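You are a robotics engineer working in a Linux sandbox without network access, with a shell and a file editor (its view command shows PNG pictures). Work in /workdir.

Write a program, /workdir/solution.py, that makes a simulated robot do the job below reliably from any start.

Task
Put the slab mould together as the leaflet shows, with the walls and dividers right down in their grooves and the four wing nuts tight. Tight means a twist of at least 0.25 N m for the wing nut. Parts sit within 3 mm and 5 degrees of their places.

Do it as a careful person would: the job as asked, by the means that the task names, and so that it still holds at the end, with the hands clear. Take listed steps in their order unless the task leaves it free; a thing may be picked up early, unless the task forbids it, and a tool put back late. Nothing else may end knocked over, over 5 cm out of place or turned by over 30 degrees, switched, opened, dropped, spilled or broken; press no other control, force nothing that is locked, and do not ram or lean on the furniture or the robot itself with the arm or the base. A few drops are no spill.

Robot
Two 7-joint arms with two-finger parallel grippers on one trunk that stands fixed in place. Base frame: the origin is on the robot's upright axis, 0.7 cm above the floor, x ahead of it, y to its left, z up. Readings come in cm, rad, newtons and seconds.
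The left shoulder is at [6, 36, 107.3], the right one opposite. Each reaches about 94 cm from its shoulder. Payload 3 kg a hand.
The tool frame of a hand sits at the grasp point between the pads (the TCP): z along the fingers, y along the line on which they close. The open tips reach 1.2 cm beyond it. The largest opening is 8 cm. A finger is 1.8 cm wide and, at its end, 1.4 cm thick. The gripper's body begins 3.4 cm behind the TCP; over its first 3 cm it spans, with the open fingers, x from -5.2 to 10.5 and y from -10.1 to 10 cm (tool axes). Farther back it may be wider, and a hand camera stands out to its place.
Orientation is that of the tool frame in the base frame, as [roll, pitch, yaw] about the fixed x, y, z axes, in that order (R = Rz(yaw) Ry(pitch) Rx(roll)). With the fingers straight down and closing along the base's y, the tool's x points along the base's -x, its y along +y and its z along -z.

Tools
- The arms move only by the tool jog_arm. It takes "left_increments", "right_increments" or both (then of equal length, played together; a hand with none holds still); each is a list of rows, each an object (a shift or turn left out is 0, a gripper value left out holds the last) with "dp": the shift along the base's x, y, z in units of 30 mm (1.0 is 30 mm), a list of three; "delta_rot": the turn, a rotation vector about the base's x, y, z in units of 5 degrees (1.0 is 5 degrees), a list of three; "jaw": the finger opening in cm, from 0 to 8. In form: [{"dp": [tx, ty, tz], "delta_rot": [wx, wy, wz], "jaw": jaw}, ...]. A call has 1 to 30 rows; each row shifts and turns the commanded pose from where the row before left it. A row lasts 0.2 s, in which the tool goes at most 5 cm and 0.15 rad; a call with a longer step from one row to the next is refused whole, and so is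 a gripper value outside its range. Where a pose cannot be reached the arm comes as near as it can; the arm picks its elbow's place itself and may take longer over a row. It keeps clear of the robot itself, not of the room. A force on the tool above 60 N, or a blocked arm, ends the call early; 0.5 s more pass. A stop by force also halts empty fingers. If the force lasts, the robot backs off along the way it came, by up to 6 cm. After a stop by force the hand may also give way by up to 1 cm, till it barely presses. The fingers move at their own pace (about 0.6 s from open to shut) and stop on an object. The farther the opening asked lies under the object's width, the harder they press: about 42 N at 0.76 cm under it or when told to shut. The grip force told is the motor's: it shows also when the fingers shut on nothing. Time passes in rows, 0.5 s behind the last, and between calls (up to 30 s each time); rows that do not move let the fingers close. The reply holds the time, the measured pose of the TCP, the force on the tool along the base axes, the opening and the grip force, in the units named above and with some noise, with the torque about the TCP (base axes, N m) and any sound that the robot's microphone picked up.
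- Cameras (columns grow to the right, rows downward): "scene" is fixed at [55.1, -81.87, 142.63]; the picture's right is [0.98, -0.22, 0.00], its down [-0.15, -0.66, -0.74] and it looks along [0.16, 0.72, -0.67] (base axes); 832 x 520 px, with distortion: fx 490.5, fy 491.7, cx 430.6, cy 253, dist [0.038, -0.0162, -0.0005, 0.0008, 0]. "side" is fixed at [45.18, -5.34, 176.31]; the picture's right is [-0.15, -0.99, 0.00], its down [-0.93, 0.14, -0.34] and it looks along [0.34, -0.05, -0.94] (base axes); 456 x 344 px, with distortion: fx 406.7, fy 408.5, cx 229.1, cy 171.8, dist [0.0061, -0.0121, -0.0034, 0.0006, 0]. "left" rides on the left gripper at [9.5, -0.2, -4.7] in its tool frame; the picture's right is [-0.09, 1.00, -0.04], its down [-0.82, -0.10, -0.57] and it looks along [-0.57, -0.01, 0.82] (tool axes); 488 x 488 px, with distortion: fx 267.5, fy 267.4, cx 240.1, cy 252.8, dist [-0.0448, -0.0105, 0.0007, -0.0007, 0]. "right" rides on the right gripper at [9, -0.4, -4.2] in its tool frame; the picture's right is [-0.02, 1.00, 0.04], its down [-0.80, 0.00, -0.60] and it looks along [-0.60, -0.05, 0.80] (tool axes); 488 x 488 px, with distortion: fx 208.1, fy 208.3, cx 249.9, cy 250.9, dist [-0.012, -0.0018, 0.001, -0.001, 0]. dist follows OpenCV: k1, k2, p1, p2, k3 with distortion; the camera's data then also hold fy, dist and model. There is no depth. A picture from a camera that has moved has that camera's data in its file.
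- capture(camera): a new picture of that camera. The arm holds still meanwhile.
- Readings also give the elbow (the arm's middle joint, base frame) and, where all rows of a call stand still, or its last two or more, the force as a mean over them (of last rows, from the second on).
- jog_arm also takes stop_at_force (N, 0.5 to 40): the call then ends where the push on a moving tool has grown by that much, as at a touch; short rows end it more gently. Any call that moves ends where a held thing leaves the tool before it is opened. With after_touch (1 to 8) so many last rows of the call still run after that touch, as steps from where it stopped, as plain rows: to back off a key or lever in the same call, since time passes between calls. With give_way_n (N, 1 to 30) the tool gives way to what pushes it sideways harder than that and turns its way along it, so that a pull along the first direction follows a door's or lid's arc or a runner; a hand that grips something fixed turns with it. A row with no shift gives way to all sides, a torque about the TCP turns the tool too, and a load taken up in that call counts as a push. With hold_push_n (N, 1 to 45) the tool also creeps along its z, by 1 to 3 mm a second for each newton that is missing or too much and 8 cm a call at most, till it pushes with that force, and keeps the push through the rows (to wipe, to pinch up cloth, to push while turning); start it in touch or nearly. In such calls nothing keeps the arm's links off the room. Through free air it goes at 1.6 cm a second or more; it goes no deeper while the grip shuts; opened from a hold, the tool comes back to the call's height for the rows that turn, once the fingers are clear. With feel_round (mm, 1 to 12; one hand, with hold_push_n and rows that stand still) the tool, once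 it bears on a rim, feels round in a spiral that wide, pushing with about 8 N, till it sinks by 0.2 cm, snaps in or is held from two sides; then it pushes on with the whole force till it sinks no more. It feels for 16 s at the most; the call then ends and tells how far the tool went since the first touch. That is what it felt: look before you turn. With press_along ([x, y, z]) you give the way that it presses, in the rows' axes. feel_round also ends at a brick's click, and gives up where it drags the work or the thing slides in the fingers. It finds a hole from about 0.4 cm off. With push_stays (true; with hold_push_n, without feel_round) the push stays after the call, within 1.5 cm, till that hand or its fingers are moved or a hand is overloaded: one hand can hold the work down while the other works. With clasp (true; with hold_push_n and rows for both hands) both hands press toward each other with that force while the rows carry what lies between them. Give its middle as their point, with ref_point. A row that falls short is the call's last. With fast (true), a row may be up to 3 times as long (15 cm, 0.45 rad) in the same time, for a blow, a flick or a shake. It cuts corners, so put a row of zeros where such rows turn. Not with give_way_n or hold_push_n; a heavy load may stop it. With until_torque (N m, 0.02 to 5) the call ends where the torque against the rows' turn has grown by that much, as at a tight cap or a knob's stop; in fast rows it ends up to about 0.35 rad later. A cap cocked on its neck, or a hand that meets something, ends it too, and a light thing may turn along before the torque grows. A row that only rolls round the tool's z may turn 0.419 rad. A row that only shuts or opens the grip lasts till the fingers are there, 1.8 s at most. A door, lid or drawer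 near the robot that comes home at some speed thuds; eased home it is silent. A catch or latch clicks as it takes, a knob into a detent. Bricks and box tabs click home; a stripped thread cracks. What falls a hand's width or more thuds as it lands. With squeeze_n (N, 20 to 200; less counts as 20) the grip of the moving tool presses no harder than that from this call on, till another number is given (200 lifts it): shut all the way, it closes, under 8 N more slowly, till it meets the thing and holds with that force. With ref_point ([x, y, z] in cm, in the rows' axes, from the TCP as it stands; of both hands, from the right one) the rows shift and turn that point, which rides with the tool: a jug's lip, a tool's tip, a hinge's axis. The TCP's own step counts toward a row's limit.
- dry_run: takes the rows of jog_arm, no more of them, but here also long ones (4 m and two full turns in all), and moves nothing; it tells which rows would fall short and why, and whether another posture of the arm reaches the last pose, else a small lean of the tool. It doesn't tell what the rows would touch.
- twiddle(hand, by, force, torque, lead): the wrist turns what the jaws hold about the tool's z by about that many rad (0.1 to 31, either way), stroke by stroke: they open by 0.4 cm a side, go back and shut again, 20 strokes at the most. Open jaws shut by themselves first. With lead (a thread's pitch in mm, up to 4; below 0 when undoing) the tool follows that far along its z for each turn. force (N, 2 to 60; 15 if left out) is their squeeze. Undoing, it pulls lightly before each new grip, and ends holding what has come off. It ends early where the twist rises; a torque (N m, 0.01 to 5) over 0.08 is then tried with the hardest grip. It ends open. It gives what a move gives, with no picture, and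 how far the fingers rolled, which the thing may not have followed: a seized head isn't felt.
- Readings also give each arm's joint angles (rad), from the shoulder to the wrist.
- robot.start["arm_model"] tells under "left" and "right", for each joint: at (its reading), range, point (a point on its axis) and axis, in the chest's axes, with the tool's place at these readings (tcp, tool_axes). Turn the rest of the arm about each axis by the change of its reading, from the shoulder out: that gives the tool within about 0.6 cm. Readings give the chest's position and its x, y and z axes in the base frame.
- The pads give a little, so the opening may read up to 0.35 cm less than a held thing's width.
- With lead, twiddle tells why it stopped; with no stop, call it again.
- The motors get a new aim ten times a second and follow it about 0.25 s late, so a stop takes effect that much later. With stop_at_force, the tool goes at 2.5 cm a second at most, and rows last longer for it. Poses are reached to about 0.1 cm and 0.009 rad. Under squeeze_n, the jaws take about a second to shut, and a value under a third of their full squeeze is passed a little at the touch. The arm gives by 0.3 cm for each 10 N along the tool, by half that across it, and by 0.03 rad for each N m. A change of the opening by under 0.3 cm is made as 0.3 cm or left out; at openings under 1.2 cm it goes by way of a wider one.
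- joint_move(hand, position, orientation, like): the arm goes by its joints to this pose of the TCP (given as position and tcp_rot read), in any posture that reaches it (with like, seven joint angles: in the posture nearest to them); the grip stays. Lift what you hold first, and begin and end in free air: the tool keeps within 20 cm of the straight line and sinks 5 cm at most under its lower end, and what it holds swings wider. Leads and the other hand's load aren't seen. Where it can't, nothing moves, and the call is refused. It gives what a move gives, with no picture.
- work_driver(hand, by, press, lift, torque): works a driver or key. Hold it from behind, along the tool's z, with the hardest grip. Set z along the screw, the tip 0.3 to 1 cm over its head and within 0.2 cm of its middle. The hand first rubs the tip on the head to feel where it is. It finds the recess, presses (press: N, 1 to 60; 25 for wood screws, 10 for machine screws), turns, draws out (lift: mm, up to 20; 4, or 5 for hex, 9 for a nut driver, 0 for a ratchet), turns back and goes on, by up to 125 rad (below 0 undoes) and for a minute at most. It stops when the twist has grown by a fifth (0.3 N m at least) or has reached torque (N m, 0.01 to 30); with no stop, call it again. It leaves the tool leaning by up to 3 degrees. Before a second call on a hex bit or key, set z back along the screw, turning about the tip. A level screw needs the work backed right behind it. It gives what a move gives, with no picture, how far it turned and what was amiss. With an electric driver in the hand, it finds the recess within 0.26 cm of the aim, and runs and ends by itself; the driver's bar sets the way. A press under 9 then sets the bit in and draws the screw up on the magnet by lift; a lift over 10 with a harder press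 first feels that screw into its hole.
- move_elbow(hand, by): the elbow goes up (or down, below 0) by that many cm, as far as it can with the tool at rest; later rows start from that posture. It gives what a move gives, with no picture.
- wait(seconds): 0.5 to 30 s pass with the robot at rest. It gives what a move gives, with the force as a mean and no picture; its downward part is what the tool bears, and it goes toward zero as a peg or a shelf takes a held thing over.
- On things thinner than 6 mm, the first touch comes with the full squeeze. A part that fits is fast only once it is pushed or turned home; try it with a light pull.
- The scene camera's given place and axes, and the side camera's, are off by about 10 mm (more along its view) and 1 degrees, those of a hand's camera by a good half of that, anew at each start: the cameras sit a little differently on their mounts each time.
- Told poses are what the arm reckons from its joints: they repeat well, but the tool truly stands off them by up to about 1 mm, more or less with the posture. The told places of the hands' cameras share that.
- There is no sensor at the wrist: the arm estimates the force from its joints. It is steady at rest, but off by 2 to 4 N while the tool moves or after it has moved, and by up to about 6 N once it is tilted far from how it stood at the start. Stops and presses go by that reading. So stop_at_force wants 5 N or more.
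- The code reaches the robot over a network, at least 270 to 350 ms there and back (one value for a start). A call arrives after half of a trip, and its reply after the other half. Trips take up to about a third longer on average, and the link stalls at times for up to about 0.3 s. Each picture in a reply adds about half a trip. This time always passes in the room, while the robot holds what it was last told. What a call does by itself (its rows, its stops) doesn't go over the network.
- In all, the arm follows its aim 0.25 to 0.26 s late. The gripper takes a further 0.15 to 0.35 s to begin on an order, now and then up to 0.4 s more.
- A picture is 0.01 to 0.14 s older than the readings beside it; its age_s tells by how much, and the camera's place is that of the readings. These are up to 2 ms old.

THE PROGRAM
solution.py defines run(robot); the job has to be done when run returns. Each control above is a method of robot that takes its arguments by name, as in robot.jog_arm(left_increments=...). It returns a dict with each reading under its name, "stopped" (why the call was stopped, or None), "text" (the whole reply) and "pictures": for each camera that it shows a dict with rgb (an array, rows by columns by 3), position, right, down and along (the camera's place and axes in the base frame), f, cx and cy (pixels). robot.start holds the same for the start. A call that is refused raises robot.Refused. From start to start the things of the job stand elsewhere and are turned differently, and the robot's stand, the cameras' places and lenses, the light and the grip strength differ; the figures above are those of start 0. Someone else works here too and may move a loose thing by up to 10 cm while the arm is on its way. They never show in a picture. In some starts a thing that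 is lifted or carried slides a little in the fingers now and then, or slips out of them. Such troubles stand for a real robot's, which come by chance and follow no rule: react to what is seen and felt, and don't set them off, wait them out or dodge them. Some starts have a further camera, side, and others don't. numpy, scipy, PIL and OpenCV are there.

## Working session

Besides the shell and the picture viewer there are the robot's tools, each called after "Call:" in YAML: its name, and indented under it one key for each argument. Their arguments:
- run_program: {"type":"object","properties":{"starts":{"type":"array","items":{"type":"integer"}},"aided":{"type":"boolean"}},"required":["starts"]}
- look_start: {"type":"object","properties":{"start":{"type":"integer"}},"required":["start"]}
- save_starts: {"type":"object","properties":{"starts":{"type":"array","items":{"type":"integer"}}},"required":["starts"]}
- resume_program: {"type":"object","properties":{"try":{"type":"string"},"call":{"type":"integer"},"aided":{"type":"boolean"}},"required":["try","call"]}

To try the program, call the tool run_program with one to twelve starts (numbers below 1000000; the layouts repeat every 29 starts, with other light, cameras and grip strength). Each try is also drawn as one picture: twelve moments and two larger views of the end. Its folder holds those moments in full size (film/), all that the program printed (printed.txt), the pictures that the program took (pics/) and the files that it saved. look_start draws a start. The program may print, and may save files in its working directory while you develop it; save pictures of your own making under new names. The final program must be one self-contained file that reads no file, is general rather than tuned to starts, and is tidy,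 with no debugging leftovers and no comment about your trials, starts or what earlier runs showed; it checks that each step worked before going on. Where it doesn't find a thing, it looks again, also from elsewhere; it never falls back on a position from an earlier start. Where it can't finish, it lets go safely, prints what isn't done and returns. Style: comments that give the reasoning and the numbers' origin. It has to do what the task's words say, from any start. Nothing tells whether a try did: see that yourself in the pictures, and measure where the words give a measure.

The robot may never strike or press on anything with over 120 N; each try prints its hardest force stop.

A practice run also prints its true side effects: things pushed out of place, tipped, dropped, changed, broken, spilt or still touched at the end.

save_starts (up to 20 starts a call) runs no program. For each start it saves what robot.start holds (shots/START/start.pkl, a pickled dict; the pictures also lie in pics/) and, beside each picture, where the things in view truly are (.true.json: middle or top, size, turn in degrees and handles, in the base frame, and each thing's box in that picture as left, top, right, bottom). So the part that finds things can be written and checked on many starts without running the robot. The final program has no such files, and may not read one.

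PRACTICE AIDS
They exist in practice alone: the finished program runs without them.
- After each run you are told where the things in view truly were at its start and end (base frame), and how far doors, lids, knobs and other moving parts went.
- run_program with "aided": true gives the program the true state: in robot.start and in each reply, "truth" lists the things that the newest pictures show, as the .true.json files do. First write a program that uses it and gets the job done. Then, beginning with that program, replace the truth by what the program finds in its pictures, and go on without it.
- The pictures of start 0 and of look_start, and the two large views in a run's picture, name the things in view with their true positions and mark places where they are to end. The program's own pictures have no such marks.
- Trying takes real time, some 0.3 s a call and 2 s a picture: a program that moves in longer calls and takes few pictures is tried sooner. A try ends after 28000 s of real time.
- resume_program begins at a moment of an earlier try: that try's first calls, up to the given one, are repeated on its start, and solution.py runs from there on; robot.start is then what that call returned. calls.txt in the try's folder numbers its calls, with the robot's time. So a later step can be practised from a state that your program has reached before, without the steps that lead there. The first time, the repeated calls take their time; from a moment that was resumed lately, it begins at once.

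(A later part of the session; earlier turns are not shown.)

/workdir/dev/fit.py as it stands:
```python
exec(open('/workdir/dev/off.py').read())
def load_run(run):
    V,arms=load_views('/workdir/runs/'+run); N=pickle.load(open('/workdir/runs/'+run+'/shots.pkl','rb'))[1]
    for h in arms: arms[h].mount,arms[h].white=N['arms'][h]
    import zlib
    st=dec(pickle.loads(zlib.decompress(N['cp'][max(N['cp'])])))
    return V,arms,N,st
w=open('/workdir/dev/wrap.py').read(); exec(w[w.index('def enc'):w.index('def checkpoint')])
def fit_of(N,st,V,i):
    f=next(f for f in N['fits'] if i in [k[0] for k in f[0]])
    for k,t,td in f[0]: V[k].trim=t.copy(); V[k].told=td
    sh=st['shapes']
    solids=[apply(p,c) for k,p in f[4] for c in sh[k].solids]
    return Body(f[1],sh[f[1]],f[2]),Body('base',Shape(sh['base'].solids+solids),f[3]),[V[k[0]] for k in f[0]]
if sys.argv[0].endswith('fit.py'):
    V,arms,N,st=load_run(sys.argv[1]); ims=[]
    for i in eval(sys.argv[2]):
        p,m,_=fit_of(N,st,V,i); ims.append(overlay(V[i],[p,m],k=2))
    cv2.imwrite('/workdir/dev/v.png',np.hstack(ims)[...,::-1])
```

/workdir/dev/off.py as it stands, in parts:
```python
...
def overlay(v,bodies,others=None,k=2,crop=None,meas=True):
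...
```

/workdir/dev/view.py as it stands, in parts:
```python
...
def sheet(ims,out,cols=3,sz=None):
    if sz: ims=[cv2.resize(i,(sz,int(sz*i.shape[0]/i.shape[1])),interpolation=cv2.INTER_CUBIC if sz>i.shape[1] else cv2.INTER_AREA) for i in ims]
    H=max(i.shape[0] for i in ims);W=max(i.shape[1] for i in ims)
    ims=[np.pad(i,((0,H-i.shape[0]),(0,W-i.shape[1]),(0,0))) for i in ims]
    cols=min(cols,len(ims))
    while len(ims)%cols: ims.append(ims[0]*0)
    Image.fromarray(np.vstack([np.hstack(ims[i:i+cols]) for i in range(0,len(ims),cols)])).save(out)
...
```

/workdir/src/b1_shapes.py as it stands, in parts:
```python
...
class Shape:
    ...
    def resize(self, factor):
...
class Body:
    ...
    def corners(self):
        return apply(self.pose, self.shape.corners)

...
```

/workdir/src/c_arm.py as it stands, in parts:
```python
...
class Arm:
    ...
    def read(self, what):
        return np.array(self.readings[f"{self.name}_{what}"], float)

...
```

Call:
run_program:
  starts: [46,47,48,49,50,51,52,53,55,56,57,34]
  aided: true

```text
start 46: the program ran to its end; ended at 140 s after 59 calls; force stops 0; side effects: none; picture: runs/020_start46/film.png
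truly, at the start (base frame, cm): slab mould base middle [73.4, -4.1, 78.8], turned -3.0 degrees; long mould wall middle [73.3, 35.9, 77.7], turned 172.0 degrees; short mould wall middle [77.5, 25.2, 77.7], turned 172.0 degrees; long white divider middle [77.6, -23.3, 77.4], turned -176.0 degrees; short blue divider middle [75.9, -31.4, 77.4], turned 8.0 degrees; clamp bar middle [74.1, -39.4, 75.7], turned 176.0 degrees; long mould wall middle [72.6, 31.2, 77.7], turned 172.0 degrees; short mould wall middle [76.9, 20.4, 77.7], turned -8.0 degrees; long white divider middle [76.3, -27.4, 77.4], turned -177.0 degrees; short blue divider middle [75.5, -35.4, 77.4], turned 175.0 degrees; clamp bar middle [74.7, -43.4, 75.7], turned 175.0 degrees; wing nut middle [67.7, 26.4, 75.8], turned -96.0 degrees; wing nut middle [64.8, 23.9, 76.0], turned 130.0 degrees; wing nut middle [55.5, 25.5, 75.0], turned 103.0 degrees; wing nut middle [63.6, 15.7, 75.0], turned -175.0 degrees; divider board middle [75.8, -32.9, 75.3], turned -95.0 degrees
truly, at the end (base frame, cm): slab mould base middle [73.4, -4.1, 78.8], turned -3.0 degrees; long mould wall middle [73.3, 35.9, 77.7], turned 172.0 degrees; short mould wall middle [77.5, 25.2, 77.7], turned 172.0 degrees; long white divider middle [77.6, -23.3, 77.4], turned -176.0 degrees; short blue divider middle [75.9, -31.4, 77.4], turned 8.0 degrees; clamp bar middle [74.1, -39.4, 75.7], turned 176.0 degrees; long mould wall middle [72.6, 31.2, 77.7], turned 172.0 degrees; short mould wall middle [76.9, 20.4, 77.7], turned -8.0 degrees; long white divider middle [76.3, -27.4, 77.4], turned -177.0 degrees; short blue divider middle [75.5, -35.4, 77.4], turned 175.0 degrees; clamp bar middle [74.7, -43.4, 75.7], turned 175.0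 degrees; wing nut middle [67.7, 26.4, 75.8], turned -96.0 degrees; wing nut middle [64.8, 23.9, 76.0], turned 130.0 degrees; wing nut middle [55.5, 25.5, 75.0], turned 103.0 degrees; wing nut middle [63.6, 15.7, 75.0], turned -175.0 degrees; wall board middle [72.2, 28.3, 75.3], turned -98.0 degrees

start 47: the program ran to its end; ended at 144 s after 60 calls; force stops 0; side effects: none; picture: runs/020_start47/film.png
truly, at the start (base frame, cm): slab mould base middle [78.2, 8.7, 77.7], turned -94.0 degrees; long mould wall middle [77.1, 45.1, 76.5], turned 178.0 degrees; short mould wall middle [83.4, 34.7, 76.5], turned 178.0 degrees; long white divider middle [76.7, -12.0, 76.2], turned -174.0 degrees; short blue divider middle [77.4, -17.9, 76.2], turned -174.0 degrees; clamp bar middle [75.3, -27.9, 74.5], turned 176.0 degrees; long mould wall middle [76.8, 40.2, 76.5], turned 178.0 degrees; short mould wall middle [83.3, 29.8, 76.5], turned -2.0 degrees; long white divider middle [77.1, -16.0, 76.2], turned -174.0 degrees; short blue divider middle [78.5, -22.2, 76.2], turned 180.0 degrees; clamp bar middle [83.4, -33.0, 74.5], turned 177.0 degrees; wing nut middle [68.8, 36.9, 74.9], turned -56.0 degrees; wing nut middle [70.8, 27.4, 74.0], turned 177.0 degrees; wing nut middle [63.3, 36.2, 74.6], turned 5.0 degrees; wing nut middle [63.3, 32.6, 74.9], turned -180.0 degrees; divider board middle [77.6, -21.6, 74.1], turned -84.0 degrees
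truly, at the end (base frame, cm): slab mould base middle [78.2, 8.7, 77.7], turned -94.0 degrees; long mould wall middle [77.1, 45.1, 76.5], turned 178.0 degrees; short mould wall middle [83.4, 34.7, 76.5], turned 178.0 degrees; long white divider middle [76.7, -12.0, 76.2], turned -174.0 degrees; short blue divider middle [77.4, -17.9, 76.2], turned -174.0 degrees; clamp bar middle [75.3, -27.9, 74.5], turned 176.0 degrees; long mould wall middle [76.8, 40.2, 76.5], turned 178.0 degrees; short mould wall middle [83.3, 29.8, 76.5], turned -2.0 degrees; long white divider middle [77.1, -16.0, 76.2], turned -174.0 degrees; short blue divider middle [78.5, -22.2, 76.2], turned 180.0 degrees; clamp bar middle [83.4, -33.0, 74.5], turned 177.0 degrees; wing nut middle [68.8, 36.9, 74.9], turned -56.0 degrees; wing nut middle [70.8, 27.4, 74.0], turned 177.0 degrees; wing nut middle [63.3, 36.2, 74.6], turned 5.0 degrees; wing nut middle [63.3, 32.6, 74.9], turned -180.0 degrees; wall board middle [76.7, 37.4, 74.1], turned -92.0 degrees

start 48: the program ran to its end; ended at 104 s after 44 calls; force stops 0; side effects: none; picture: runs/020_start48/film.png
truly, at the start (base frame, cm): slab mould base middle [77.7, -8.9, 78.7], turned -86.0 degrees; long mould wall middle [69.4, 29.3, 77.6], turned -173.0 degrees; short mould wall middle [76.2, 21.9, 77.6], turned -173.0 degrees; long white divider middle [70.6, -27.5, 77.3], turned -173.0 degrees; short blue divider middle [73.4, -37.0, 77.3], turned 166.0 degrees; clamp bar middle [72.3, -45.5, 75.6], turned -179.0 degrees; long mould wall middle [70.0, 24.5, 77.6], turned -173.0 degrees; short mould wall middle [76.9, 15.3, 77.6], turned 7.0 degrees; long white divider middle [73.2, -33.0, 77.3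], turned -176.0 degrees; short blue divider middle [73.6, -41.0, 77.3], turned -177.0 degrees; clamp bar middle [74.1, -49.1, 75.6], turned -177.0 degrees; wing nut middle [63.3, 18.7, 76.0], turned 163.0 degrees; wing nut middle [66.8, 14.5, 75.7], turned -111.0 degrees; wing nut middle [58.7, 18.8, 76.0], turned 131.0 degrees; wing nut middle [58.7, 13.6, 76.0], turned 21.0 degrees; wall board middle [70.3, 21.7, 75.3], turned -83.0 degrees
truly, at the end (base frame, cm): slab mould base middle [77.7, -8.9, 78.7], turned -86.0 degrees; long mould wall middle [69.4, 29.3, 77.6], turned -173.0 degrees; short mould wall middle [76.2, 21.9, 77.6], turned -173.0 degrees; long white divider middle [70.6, -27.5, 77.3], turned -173.0 degrees; short blue divider middle [73.4, -37.0, 77.3], turned 166.0 degrees; clamp bar middle [72.3, -45.5, 75.6], turned -179.0 degrees; long mould wall middle [70.0, 24.5, 77.6], turned -173.0 degrees; short mould wall middle [76.9, 15.3, 77.6], turned 7.0 degrees; long white divider middle [73.2, -33.0, 77.3], turned -176.0 degrees; short blue divider middle [73.6, -41.0, 77.3], turned -177.0 degrees; clamp bar middle [74.1, -49.1, 75.6], turned -177.0 degrees; wing nut middle [63.3, 18.7, 76.0], turned 163.0 degrees; wing nut middle [66.8, 14.5, 75.7], turned -111.0 degrees; wing nut middle [58.7, 18.8, 76.0], turned 131.0 degrees; wing nut middle [58.7, 13.6, 76.0], turned 21.0 degrees; wall board middle [70.3, 21.7, 75.3], turned -83.0 degrees

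start 49: the program ran to its end; ended at 138 s after 57 calls; force stops 0; side effects: none; picture: runs/020_start49/film.png
truly, at the start (base frame, cm): slab mould base middle [82.0, 2.3, 79.0], turned -85.0 degrees; long mould wall middle [76.4, 40.0, 77.9], turned -178.0 degrees; short mould wall middle [82.6, 30.1, 77.9], turned -178.0 degrees; long white divider middle [80.3, -18.3, 77.6], turned -175.0 degrees; short blue divider middle [81.0, -26.4, 77.6], turned -175.0 degrees; clamp bar middle [81.6, -34.3, 75.8], turned -175.0 degrees; long mould wall middle [75.8, 37.2, 77.9], turned -179.0 degrees; short mould wall middle [82.8, 25.2, 77.9], turned 2.0 degrees; long white divider middle [82.0, -22.9, 77.6], turned -170.0 degrees; short blue divider middle [80.4, -28.5, 77.6], turned -176.0 degrees; clamp bar middle [73.9, -38.9, 75.8], turned 0.0 degrees; wing nut middle [71.8, 29.0, 76.2], turned 97.0 degrees; wing nut middle [70.1, 24.5, 76.2], turned -170.0 degrees; wing nut middle [66.3, 30.1, 75.9], turned -100.0 degrees; wing nut middle [61.1, 21.7, 75.2], turned 63.0 degrees; wall board middle [76.7, 32.2, 75.5], turned -88.0 degrees
truly, at the end (base frame, cm): slab mould base middle [82.0, 2.3, 79.0], turned -85.0 degrees; long mould wall middle [76.4, 40.0, 77.9], turned -178.0 degrees; short mould wall middle [82.6, 30.1, 77.9], turned -178.0 degrees; long white divider middle [80.3, -18.3, 77.6], turned -175.0 degrees; short blue divider middle [81.0, -26.4, 77.6], turned -175.0 degrees; clamp bar middle [81.6, -34.3, 75.8], turned -175.0 degrees; long mould wall middle [75.8, 37.2, 77.9], turned -179.0 degrees; short mould wall middle [82.8, 25.2, 77.9], turned 2.0 degrees; long white divider middle [82.0, -22.9, 77.6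], turned -170.0 degrees; short blue divider middle [80.4, -28.5, 77.6], turned -176.0 degrees; clamp bar middle [73.9, -38.9, 75.8], turned 0.0 degrees; wing nut middle [71.8, 29.0, 76.2], turned 97.0 degrees; wing nut middle [70.1, 24.5, 76.2], turned -170.0 degrees; wing nut middle [66.3, 30.1, 75.9], turned -100.0 degrees; wing nut middle [61.1, 21.7, 75.2], turned 63.0 degrees; wall board middle [76.7, 32.2, 75.5], turned -88.0 degrees

start 50: the program ran to its end; ended at 144 s after 62 calls; force stops 0; side effects: none; picture: runs/020_start50/film.png
truly, at the start (base frame, cm): slab mould base middle [79.6, -10.6, 79.1], turned -93.0 degrees; long mould wall middle [79.6, 28.4, 78.0], turned 174.0 degrees; short mould wall middle [84.2, 18.0, 78.0], turned 174.0 degrees; long white divider middle [76.2, -30.6, 77.7], turned 178.0 degrees; short blue divider middle [74.1, -39.8, 77.7], turned 178.0 degrees; clamp bar middle [72.1, -47.6, 76.0], turned -179.0 degrees; long mould wall middle [79.1, 23.8, 78.0], turned 174.0 degrees; short mould wall middle [83.7, 13.3, 78.0], turned -6.0 degrees; long white divider middle [75.7, -34.8, 77.7], turned 178.0 degrees; short blue divider middle [74.0, -43.8, 77.7], turned 178.0 degrees; clamp bar middle [73.8, -51.7, 76.0], turned 178.0 degrees; wing nut middle [69.6, 20.6, 76.1], turned 70.0 degrees; wing nut middle [71.1, 14.1, 76.3], turned -158.0 degrees; wing nut middle [65.2, 21.7, 76.1], turned -71.0 degrees; wing nut middle [64.0, 14.3, 76.1], turned 99.0 degrees; wall board middle [78.8, 21.0, 75.6], turned -96.0 degrees
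truly, at the end (base frame, cm): slab mould base middle [79.6, -10.6, 79.1], turned -93.0 degrees; long mould wall middle [79.6, 28.4, 78.0], turned 174.0 degrees; short mould wall middle [84.2, 18.0, 78.0], turned 174.0 degrees; long white divider middle [76.2, -30.6, 77.7], turned 178.0 degrees; short blue divider middle [74.1, -39.8, 77.7], turned 178.0 degrees; clamp bar middle [72.1, -47.6, 76.0], turned -179.0 degrees; long mould wall middle [79.1, 23.8, 78.0], turned 174.0 degrees; short mould wall middle [83.7, 13.3, 78.0], turned -6.0 degrees; long white divider middle [75.7, -34.8, 77.7], turned 178.0 degrees; short blue divider middle [74.0, -43.8, 77.7], turned 178.0 degrees; clamp bar middle [73.8, -51.7, 76.0], turned 178.0 degrees; wing nut middle [69.6, 20.6, 76.1], turned 70.0 degrees; wing nut middle [71.1, 14.1, 76.3], turned -158.0 degrees; wing nut middle [65.2, 21.7, 76.1], turned -71.0 degrees; wing nut middle [64.0, 14.3, 76.1], turned 99.0 degrees; divider board middle [74.1, -41.3, 75.6], turned -92.0 degrees

start 51: the program ran to its end; ended at 141 s after 57 calls; force stops 0; side effects: none; picture: runs/020_start51/film.png
truly, at the start (base frame, cm): slab mould base middle [78.1, -5.1, 77.6], turned -108.0 degrees; long mould wall middle [80.5, 32.0, 76.5], turned 170.0 degrees; short mould wall middle [84.3, 21.3, 76.5], turned 170.0 degrees; long white divider middle [71.2, -25.7, 76.1], turned 176.0 degrees; short blue divider middle [71.1, -32.3, 76.1], turned 174.0 degrees; clamp bar middle [70.1, -41.3, 74.4], turned 176.0 degrees; long mould wall middle [79.6, 27.4, 76.5], turned 170.0 degrees; short mould wall middle [83.4, 16.6, 76.5], turned -10.0 degrees; long white divider middle [69.9, -29.3, 76.1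], turned 166.0 degrees; short blue divider middle [70.4, -37.6, 76.1], turned 176.0 degrees; clamp bar middle [69.8, -45.5, 74.4], turned 176.0 degrees; wing nut middle [72.3, 24.4, 74.8], turned 94.0 degrees; wing nut middle [70.6, 19.5, 74.8], turned 179.0 degrees; wing nut middle [65.8, 23.7, 74.8], turned 141.0 degrees; wing nut middle [64.5, 21.0, 74.8], turned -58.0 degrees; wall board middle [79.1, 24.6, 74.1], turned -100.0 degrees
truly, at the end (base frame, cm): slab mould base middle [78.1, -5.1, 77.6], turned -108.0 degrees; long mould wall middle [80.5, 32.0, 76.5], turned 170.0 degrees; short mould wall middle [84.3, 21.3, 76.5], turned 170.0 degrees; long white divider middle [71.2, -25.7, 76.1], turned 176.0 degrees; short blue divider middle [71.1, -32.3, 76.1], turned 174.0 degrees; clamp bar middle [70.1, -41.3, 74.4], turned 176.0 degrees; long mould wall middle [79.6, 27.4, 76.5], turned 170.0 degrees; short mould wall middle [83.4, 16.6, 76.5], turned -10.0 degrees; long white divider middle [69.9, -29.3, 76.1], turned 166.0 degrees; short blue divider middle [70.4, -37.6, 76.1], turned 176.0 degrees; clamp bar middle [69.8, -45.5, 74.4], turned 176.0 degrees; wing nut middle [72.3, 24.4, 74.8], turned 94.0 degrees; wing nut middle [70.6, 19.5, 74.8], turned 179.0 degrees; wing nut middle [65.8, 23.7, 74.8], turned 141.0 degrees; wing nut middle [64.5, 21.0, 74.8], turned -58.0 degrees; divider board middle [70.5, -35.1, 74.1], turned -94.0 degrees

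start 52: the program ran to its end; ended at 139 s after 59 calls; force stops 0; side effects: none; picture: runs/020_start52/film.png
truly, at the start (base frame, cm): slab mould base middle [73.8, -3.0, 79.4], turned -87.0 degrees; long mould wall middle [74.4, 32.7, 78.3], turned -180.0 degrees; short mould wall middle [80.1, 22.7, 78.3], turned -180.0 degrees; long white divider middle [70.1, -24.1, 78.0], turned -25.0 degrees; short blue divider middle [66.3, -33.9, 78.0], turned 158.0 degrees; clamp bar middle [63.7, -39.5, 76.3], turned 163.0 degrees; long mould wall middle [75.6, 27.9, 78.3], turned 180.0 degrees; short mould wall middle [80.1, 18.0, 78.3], turned 0.0 degrees; long white divider middle [70.1, -29.6, 78.0], turned 165.0 degrees; short blue divider middle [66.6, -36.4, 78.0], turned 161.0 degrees; clamp bar middle [61.8, -42.9, 76.3], turned 162.0 degrees; wing nut middle [66.4, 22.6, 76.6], turned -15.0 degrees; wing nut middle [66.3, 15.8, 76.4], turned 28.0 degrees; wing nut middle [58.4, 26.6, 75.7], turned 82.0 degrees; wing nut middle [60.2, 22.2, 76.4], turned -56.0 degrees; divider board middle [67.4, -34.0, 75.9], turned -109.0 degrees
truly, at the end (base frame, cm): slab mould base middle [73.8, -3.0, 79.4], turned -87.0 degrees; long mould wall middle [74.4, 32.7, 78.3], turned -180.0 degrees; short mould wall middle [80.1, 22.7, 78.3], turned -180.0 degrees; long white divider middle [70.1, -24.1, 78.0], turned -25.0 degrees; short blue divider middle [66.3, -33.9, 78.0], turned 158.0 degrees; clamp bar middle [63.7, -39.5, 76.3], turned 163.0 degrees; long mould wall middle [75.6, 27.9, 78.3], turned 180.0 degrees; short mould wall middle [80.1, 18.0, 78.3], turned 0.0 degrees; long white divider middle [70.1, -29.6, 78.0],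 turned 165.0 degrees; short blue divider middle [66.6, -36.4, 78.0], turned 161.0 degrees; clamp bar middle [61.8, -42.9, 76.3], turned 162.0 degrees; wing nut middle [66.4, 22.6, 76.6], turned -15.0 degrees; wing nut middle [66.3, 15.8, 76.4], turned 28.0 degrees; wing nut middle [58.4, 26.6, 75.7], turned 82.0 degrees; wing nut middle [60.2, 22.2, 76.4], turned -56.0 degrees; divider board middle [67.4, -34.0, 75.9], turned -109.0 degrees

start 53: the program ran to its end; ended at 144 s after 58 calls; force stops 0; side effects: none; picture: runs/020_start53/film.png
truly, at the start (base frame, cm): slab mould base middle [79.3, 6.2, 78.7], turned -97.0 degrees; long mould wall middle [72.7, 43.2, 77.6], turned 180.0 degrees; short mould wall middle [78.8, 32.5, 77.6], turned 180.0 degrees; long white divider middle [81.4, -15.5, 77.2], turned -25.0 degrees; short blue divider middle [78.8, -23.9, 77.2], turned -13.0 degrees; clamp bar middle [77.8, -32.4, 75.4], turned 161.0 degrees; long mould wall middle [72.7, 38.1, 77.6], turned 180.0 degrees; short mould wall middle [78.8, 27.5, 77.6], turned 0.0 degrees; long white divider middle [79.7, -19.7, 77.2], turned 167.0 degrees; short blue divider middle [77.8, -28.0, 77.2], turned 167.0 degrees; clamp bar middle [75.9, -36.3, 75.4], turned 163.0 degrees; wing nut middle [67.9, 33.4, 75.8], turned -154.0 degrees; wing nut middle [66.5, 25.6, 75.8], turned -40.0 degrees; wing nut middle [61.3, 33.3, 75.8], turned 74.0 degrees; wing nut middle [58.1, 27.6, 75.8], turned -72.0 degrees; wall board middle [72.7, 35.1, 75.0], turned -90.0 degrees
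truly, at the end (base frame, cm): slab mould base middle [79.3, 6.2, 78.7], turned -97.0 degrees; long mould wall middle [72.7, 43.2, 77.6], turned 180.0 degrees; short mould wall middle [78.8, 32.5, 77.6], turned 180.0 degrees; long white divider middle [81.4, -15.5, 77.2], turned -25.0 degrees; short blue divider middle [78.8, -23.9, 77.2], turned -13.0 degrees; clamp bar middle [77.8, -32.4, 75.4], turned 161.0 degrees; long mould wall middle [72.7, 38.1, 77.6], turned 180.0 degrees; short mould wall middle [78.8, 27.5, 77.6], turned 0.0 degrees; long white divider middle [79.7, -19.7, 77.2], turned 167.0 degrees; short blue divider middle [77.8, -28.0, 77.2], turned 167.0 degrees; clamp bar middle [75.9, -36.3, 75.4], turned 163.0 degrees; wing nut middle [67.9, 33.4, 75.8], turned -154.0 degrees; wing nut middle [66.5, 25.6, 75.8], turned -40.0 degrees; wing nut middle [61.3, 33.3, 75.8], turned 74.0 degrees; wing nut middle [58.1, 27.6, 75.8], turned -72.0 degrees; wall board middle [72.7, 35.1, 75.0], turned -90.0 degrees

start 55: the program ran to its end; ended at 142 s after 59 calls; force stops 0; side effects: none; picture: runs/020_start55/film.png
truly, at the start (base frame, cm): slab mould base middle [77.6, 7.2, 79.2], turned -85.0 degrees; long mould wall middle [72.3, 43.9, 78.1], turned -173.0 degrees; short mould wall middle [79.6, 34.0, 78.1], turned -173.0 degrees; long white divider middle [76.4, -13.6, 77.7], turned -178.0 degrees; short blue divider middle [76.6, -22.1, 77.7], turned -17.0 degrees; clamp bar middle [78.5, -29.0, 75.9], turned -179.0 degrees; long mould wall middle [72.9, 38.9, 78.1], turned -173.0 degrees; short mould wall middle [80.3, 29.0, 78.1], turned 7.0 degrees; long white divider middle [76.5, -17.8, 77.7], turned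 -178.0 degrees; short blue divider middle [76.7, -26.4, 77.7], turned -178.0 degrees; clamp bar middle [77.0, -35.0, 75.9], turned -178.0 degrees; wing nut middle [68.8, 31.8, 76.3], turned 82.0 degrees; wing nut middle [68.5, 26.4, 76.3], turned 13.0 degrees; wing nut middle [60.3, 29.9, 76.0], turned 94.0 degrees; wing nut middle [59.3, 25.4, 76.0], turned -85.0 degrees; divider board middle [76.6, -23.8, 75.5], turned -88.0 degrees
truly, at the end (base frame, cm): slab mould base middle [77.6, 7.2, 79.2], turned -85.0 degrees; long mould wall middle [72.3, 43.9, 78.1], turned -173.0 degrees; short mould wall middle [79.6, 34.0, 78.1], turned -173.0 degrees; long white divider middle [76.4, -13.6, 77.7], turned -178.0 degrees; short blue divider middle [76.6, -22.1, 77.7], turned -17.0 degrees; clamp bar middle [78.5, -29.0, 75.9], turned -179.0 degrees; long mould wall middle [72.9, 38.9, 78.1], turned -173.0 degrees; short mould wall middle [80.3, 29.0, 78.1], turned 7.0 degrees; long white divider middle [76.5, -17.8, 77.7], turned -178.0 degrees; short blue divider middle [76.7, -26.4, 77.7], turned -178.0 degrees; clamp bar middle [77.0, -35.0, 75.9], turned -178.0 degrees; wing nut middle [68.8, 31.8, 76.3], turned 82.0 degrees; wing nut middle [68.5, 26.4, 76.3], turned 13.0 degrees; wing nut middle [60.3, 29.9, 76.0], turned 94.0 degrees; wing nut middle [59.3, 25.4, 76.0], turned -85.0 degrees; wall board middle [73.3, 35.8, 75.5], turned -83.0 degrees

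start 56: the program ran to its end; ended at 143 s after 59 calls; force stops 0; side effects: none; picture: runs/020_start56/film.png
truly, at the start (base frame, cm): slab mould base middle [82.3, -10.4, 78.8], turned 6.0 degrees; long mould wall middle [80.5, 28.6, 77.7], turned -169.0 degrees; short mould wall middle [88.0, 19.9, 77.7], turned -169.0 degrees; long white divider middle [82.7, -30.9, 77.4], turned -179.0 degrees; short blue divider middle [82.8, -38.9, 77.4], turned -179.0 degrees; clamp bar middle [82.9, -46.7, 75.7], turned -179.0 degrees; long mould wall middle [81.4, 23.9, 77.7], turned -169.0 degrees; short mould wall middle [89.0, 15.3, 77.7], turned 11.0 degrees; long white divider middle [83.6, -36.4, 77.4], turned -180.0 degrees; short blue divider middle [82.9, -42.9, 77.4], turned -179.0 degrees; clamp bar middle [83.0, -50.9, 75.7], turned -179.0 degrees; wing nut middle [77.1, 18.1, 75.8], turned 97.0 degrees; wing nut middle [78.4, 12.1, 75.8], turned -100.0 degrees; wing nut middle [69.7, 16.7, 76.1], turned -170.0 degrees; wing nut middle [69.4, 11.9, 75.8], turned 64.0 degrees; divider board middle [82.8, -40.4, 75.3], turned -89.0 degrees
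truly, at the end (base frame, cm): slab mould base middle [82.3, -10.4, 78.8], turned 6.0 degrees; long mould wall middle [80.5, 28.6, 77.7], turned -169.0 degrees; short mould wall middle [88.0, 19.9, 77.7], turned -169.0 degrees; long white divider middle [82.7, -30.9, 77.4], turned -179.0 degrees; short blue divider middle [82.8, -38.9, 77.4], turned -179.0 degrees; clamp bar middle [82.9, -46.7, 75.7], turned -179.0 degrees; long mould wall middle [81.4, 23.9, 77.7], turned -169.0 degrees; short mould wall middle [89.0, 15.3, 77.7], turned 11.0 degrees; long white divider middle [83.6, -36.4, 77.4], turned -180.0 degrees; short blue divider middle [82.9, -42.9, 77.4], turned -179.0 degrees; clamp bar middle [83.0, -50.9, 75.7], turned -179.0 degrees; wing nut middle [77.1, 18.1, 75.8], turned 97.0 degrees; wing nut middle [78.4, 12.1, 75.8], turned -100.0 degrees; wing nut middle [69.7, 16.7, 76.1], turned -170.0 degrees; wing nut middle [69.4, 11.9, 75.8], turned 64.0 degrees; wall board middle [82.0, 21.1, 75.3], turned -79.0 degrees

start 57: the program ran to its end; ended at 148 s after 60 calls; force stops 0; side effects: none; picture: runs/020_start57/film.png
truly, at the start (base frame, cm): slab mould base middle [79.7, 7.3, 79.0], turned -90.0 degrees; long mould wall middle [77.6, 43.0, 77.9], turned 174.0 degrees; short mould wall middle [82.3, 32.4, 77.9], turned 174.0 degrees; long white divider middle [79.6, -20.1, 77.5], turned -178.0 degrees; short blue divider middle [79.8, -24.4, 77.5], turned 177.0 degrees; clamp bar middle [80.5, -33.9, 75.8], turned -180.0 degrees; long mould wall middle [77.1, 38.3, 77.9], turned 174.0 degrees; short mould wall middle [81.8, 27.7, 77.9], turned -6.0 degrees; long white divider middle [80.9, -22.1, 77.5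], turned -179.0 degrees; short blue divider middle [81.1, -30.1, 77.5], turned -178.0 degrees; clamp bar middle [81.2, -38.2, 75.8], turned -179.0 degrees; wing nut middle [71.0, 34.9, 76.2], turned 47.0 degrees; wing nut middle [70.0, 31.0, 76.2], turned -45.0 degrees; wing nut middle [66.1, 35.1, 76.2], turned -143.0 degrees; wing nut middle [61.5, 25.2, 75.1], turned 175.0 degrees; divider board middle [81.0, -27.6, 75.5], turned -89.0 degrees
truly, at the end (base frame, cm): slab mould base middle [79.7, 7.3, 79.0], turned -90.0 degrees; long mould wall middle [77.6, 43.0, 77.9], turned 174.0 degrees; short mould wall middle [82.3, 32.4, 77.9], turned 174.0 degrees; long white divider middle [79.6, -20.1, 77.5], turned -178.0 degrees; short blue divider middle [79.8, -24.4, 77.5], turned 177.0 degrees; clamp bar middle [80.5, -33.9, 75.8], turned -180.0 degrees; long mould wall middle [77.1, 38.3, 77.9], turned 174.0 degrees; short mould wall middle [81.8, 27.7, 77.9], turned -6.0 degrees; long white divider middle [80.9, -22.1, 77.5], turned -179.0 degrees; short blue divider middle [81.1, -30.1, 77.5], turned -178.0 degrees; clamp bar middle [81.2, -38.2, 75.8], turned -179.0 degrees; wing nut middle [71.0, 34.9, 76.2], turned 47.0 degrees; wing nut middle [70.0, 31.0, 76.2], turned -45.0 degrees; wing nut middle [66.1, 35.1, 76.2], turned -143.0 degrees; wing nut middle [61.5, 25.2, 75.1], turned 175.0 degrees; wall board middle [76.8, 35.4, 75.5], turned -96.0 degrees

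start 34: the program ran to its end; ended at 141 s after 59 calls; force stops 0; side effects: none; picture: runs/020_start34/film.png
truly, at the start (base frame, cm): slab mould base middle [75.2, -1.2, 77.6], turned -78.0 degrees; long mould wall middle [70.7, 37.2, 76.5], turned 177.0 degrees; short mould wall middle [75.8, 27.3, 76.5], turned 177.0 degrees; long white divider middle [74.4, -22.5, 76.2], turned -161.0 degrees; short blue divider middle [76.9, -29.8, 76.2], turned -161.0 degrees; clamp bar middle [77.8, -37.1, 74.5], turned -162.0 degrees; long mould wall middle [70.5, 32.6, 76.5], turned 177.0 degrees; short mould wall middle [75.5, 22.6, 76.5], turned -3.0 degrees; long white divider middle [74.8, -28.1, 76.2], turned -160.0 degrees; short blue divider middle [77.6, -32.4, 76.2], turned -162.0 degrees; clamp bar middle [79.3, -40.9, 74.5], turned -165.0 degrees; wing nut middle [64.0, 25.2, 74.9], turned -62.0 degrees; wing nut middle [65.6, 17.6, 73.9], turned -145.0 degrees; wing nut middle [52.6, 24.3, 73.9], turned -55.0 degrees; wing nut middle [56.1, 16.5, 73.9], turned -156.0 degrees; wall board middle [70.3, 29.8, 74.2], turned -93.0 degrees
truly, at the end (base frame, cm): slab mould base middle [75.2, -1.2, 77.6], turned -78.0 degrees; long mould wall middle [70.7, 37.2, 76.5], turned 177.0 degrees; short mould wall middle [75.8, 27.3, 76.5], turned 177.0 degrees; long white divider middle [74.4, -22.5, 76.2], turned -161.0 degrees; short blue divider middle [76.9, -29.8, 76.2], turned -161.0 degrees; clamp bar middle [77.8, -37.1, 74.5], turned -162.0 degrees; long mould wall middle [70.5, 32.6, 76.5], turned 177.0 degrees; short mould wall middle [75.5, 22.6, 76.5], turned -3.0 degrees; long white divider middle [74.8, -28.1,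 76.2], turned -160.0 degrees; short blue divider middle [77.6, -32.4, 76.2], turned -162.0 degrees; clamp bar middle [79.3, -40.9, 74.5], turned -165.0 degrees; wing nut middle [64.0, 25.2, 74.9], turned -62.0 degrees; wing nut middle [65.6, 17.6, 73.9], turned -145.0 degrees; wing nut middle [52.6, 24.3, 73.9], turned -55.0 degrees; wing nut middle [56.1, 16.5, 73.9], turned -156.0 degrees; wall board middle [70.3, 29.8, 74.2], turned -93.0 degrees
```

```bash
cd /workdir; for r in runs/020_*; do echo $r $(grep -cE "elbow" $r/log.txt); grep -E "missing|TROUBLE|Trace|ADOPT|STOP" $r/log.txt | cut -c1-200; done
```

```text
runs/020_start34 4
 140.7 missing []
runs/020_start46 2
 139.7 missing []
runs/020_start47 2
 143.7 missing []
runs/020_start48 1
 103.9 missing ['long wall', 'long wall', 'short wall', 'clamp bar', 'wing nut', 'wing nut', 'wing nut', 'wing nut']
runs/020_start49 2
 138.0 missing []
runs/020_start50 4
 144.1 missing []
runs/020_start51 2
 140.3 missing []
runs/020_start52 2
 138.9 missing []
runs/020_start53 3
 144.1 missing []
runs/020_start55 2
 141.4 missing []
runs/020_start56 4
 142.4 missing []
runs/020_start57 3
 148.1 missing []
```

```bash
cd /workdir && cat runs/020_start48/log.txt | cut -c1-200; cat > /tmp/t.py <<'EOF'
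import sys; sys.argv=['x']
exec(open('/workdir/dev/fit.py').read())
V,arms,N,st=load_run('020_start48')
print(st['bench'].outline, st['bench'].axes, st['room'].corners, [(b.kind,b.corners.min(0),b.corners.max(0)) for b in st['fixtures']], N['arms'])
sheet([overlay(v,[st['mould']]+st['fixtures'][2:]+st['loose'],k=1) for v in V],'dev/v.png',6)
im=cv2.imread('dev/v.png'); cv2.imwrite('dev/v.png',cv2.resize(im,None,fx=.6,fy=.6,interpolation=cv2.INTER_AREA))
EOF
python3 /tmp/t.py
```

```text
   0.0 CHECKPOINT 0 survey cpu 0
  52.4   elbow right 0.77 0.34 2
 103.9 update []
 103.9   found long wall None
 103.9   found long wall None
 103.9   found short wall (array([ 74.06, -45.  ,  78.82]), 1, array([0., 0., 1.]))
 103.9   found short wall None
 103.9   found white divider (array([ 73.17, -33.01,  77.24]), 4, array([0., 0., 1.]))
 103.9   found white divider (array([ 63.08, -28.3 ,  77.23]), 7, array([ 0.,  0., -1.]))
 103.9   found blue divider (array([ 73.38, -37.02,  77.24]), 166, array([0., 0., 1.]))
 103.9   found blue divider (array([ 73.64, -41.03,  77.23]), 3, array([0., 0., 1.]))
 103.9   found clamp bar (array([ 74.06, -49.09,  75.43]), 3, array([0., 0., 1.]))
 103.9   found clamp bar None
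 103.9   found wing nut None
 103.9   found wing nut None
 103.9   found wing nut None
 103.9   found wing nut None
 103.9 CHECKPOINT 44 surveyed cpu 12
 103.9 missing ['long wall', 'long wall', 'short wall', 'clamp bar', 'wing nut', 'wing nut', 'wing nut', 'wing nut']
[[  -0.371    0.928  -23.49 ]
 [   1.      -0.    -119.5  ]
 [   0.999    0.037 -120.862]
 [   0.       1.     -54.5  ]
 [   0.707    0.707 -121.269]
 [  -0.999   -0.045   51.538]
 [  -0.998   -0.06    51.36 ]
 [  -0.935   -0.354   35.642]
 [   0.707   -0.707 -129.047]
 [   0.091   -0.996  -74.918]
 [  -0.      -1.     -67.   ]
 [  -1.       0.      51.5  ]
 [  -0.979    0.205   46.413]
 [  -0.707    0.707    9.899]
 [  -0.894    0.447   31.752]
 [  -0.045    0.999  -49.458]
 [  -0.05     0.999  -49.039]
 [  -0.707   -0.707   -0.354]
 [  -0.781   -0.625    9.839]
 [   0.055   -0.998  -71.14 ]
 [   0.054   -0.999  -71.04 ]] [[ 0.998 -0.06   0.   ]
 [ 0.06   0.998  0.   ]
 [ 0.     0.     1.   ]] [[-202.495   35.105 -200.   ]
 [-202.495   35.105  200.   ]
 [-205.58    86.011 -200.   ]
 [-205.58    86.011  200.   ]
 [ 196.773   59.303 -200.   ]
 [ 196.773   59.303  200.   ]
 [ 193.688  110.209 -200.   ]
 [ 193.688  110.209  200.   ]] [('room', array([-205.58 ,   35.105, -200.   ]), array([196.773, 110.209, 200.   ])), ('table', array([ 51.5 , -67.  ,  71.22]), array([119.5 ,  54.5 ,  73.82])), ('leaflet', array([ 98.  , -25.5 ,  74.22]), array([119.  ,  20.5 , 104.22]))] {'left': (array([-0.802,  0.432, -0.526, -0.736,  0.284,  0.024]), array([0.599, 0.639, 0.528], dtype=float32)), 'right': (array([-0.822,  0.673, -0.089,  0.362,  0.619, -0.139]), array([0.454, 0.484, 0.42 ], dtype=float32))}
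```

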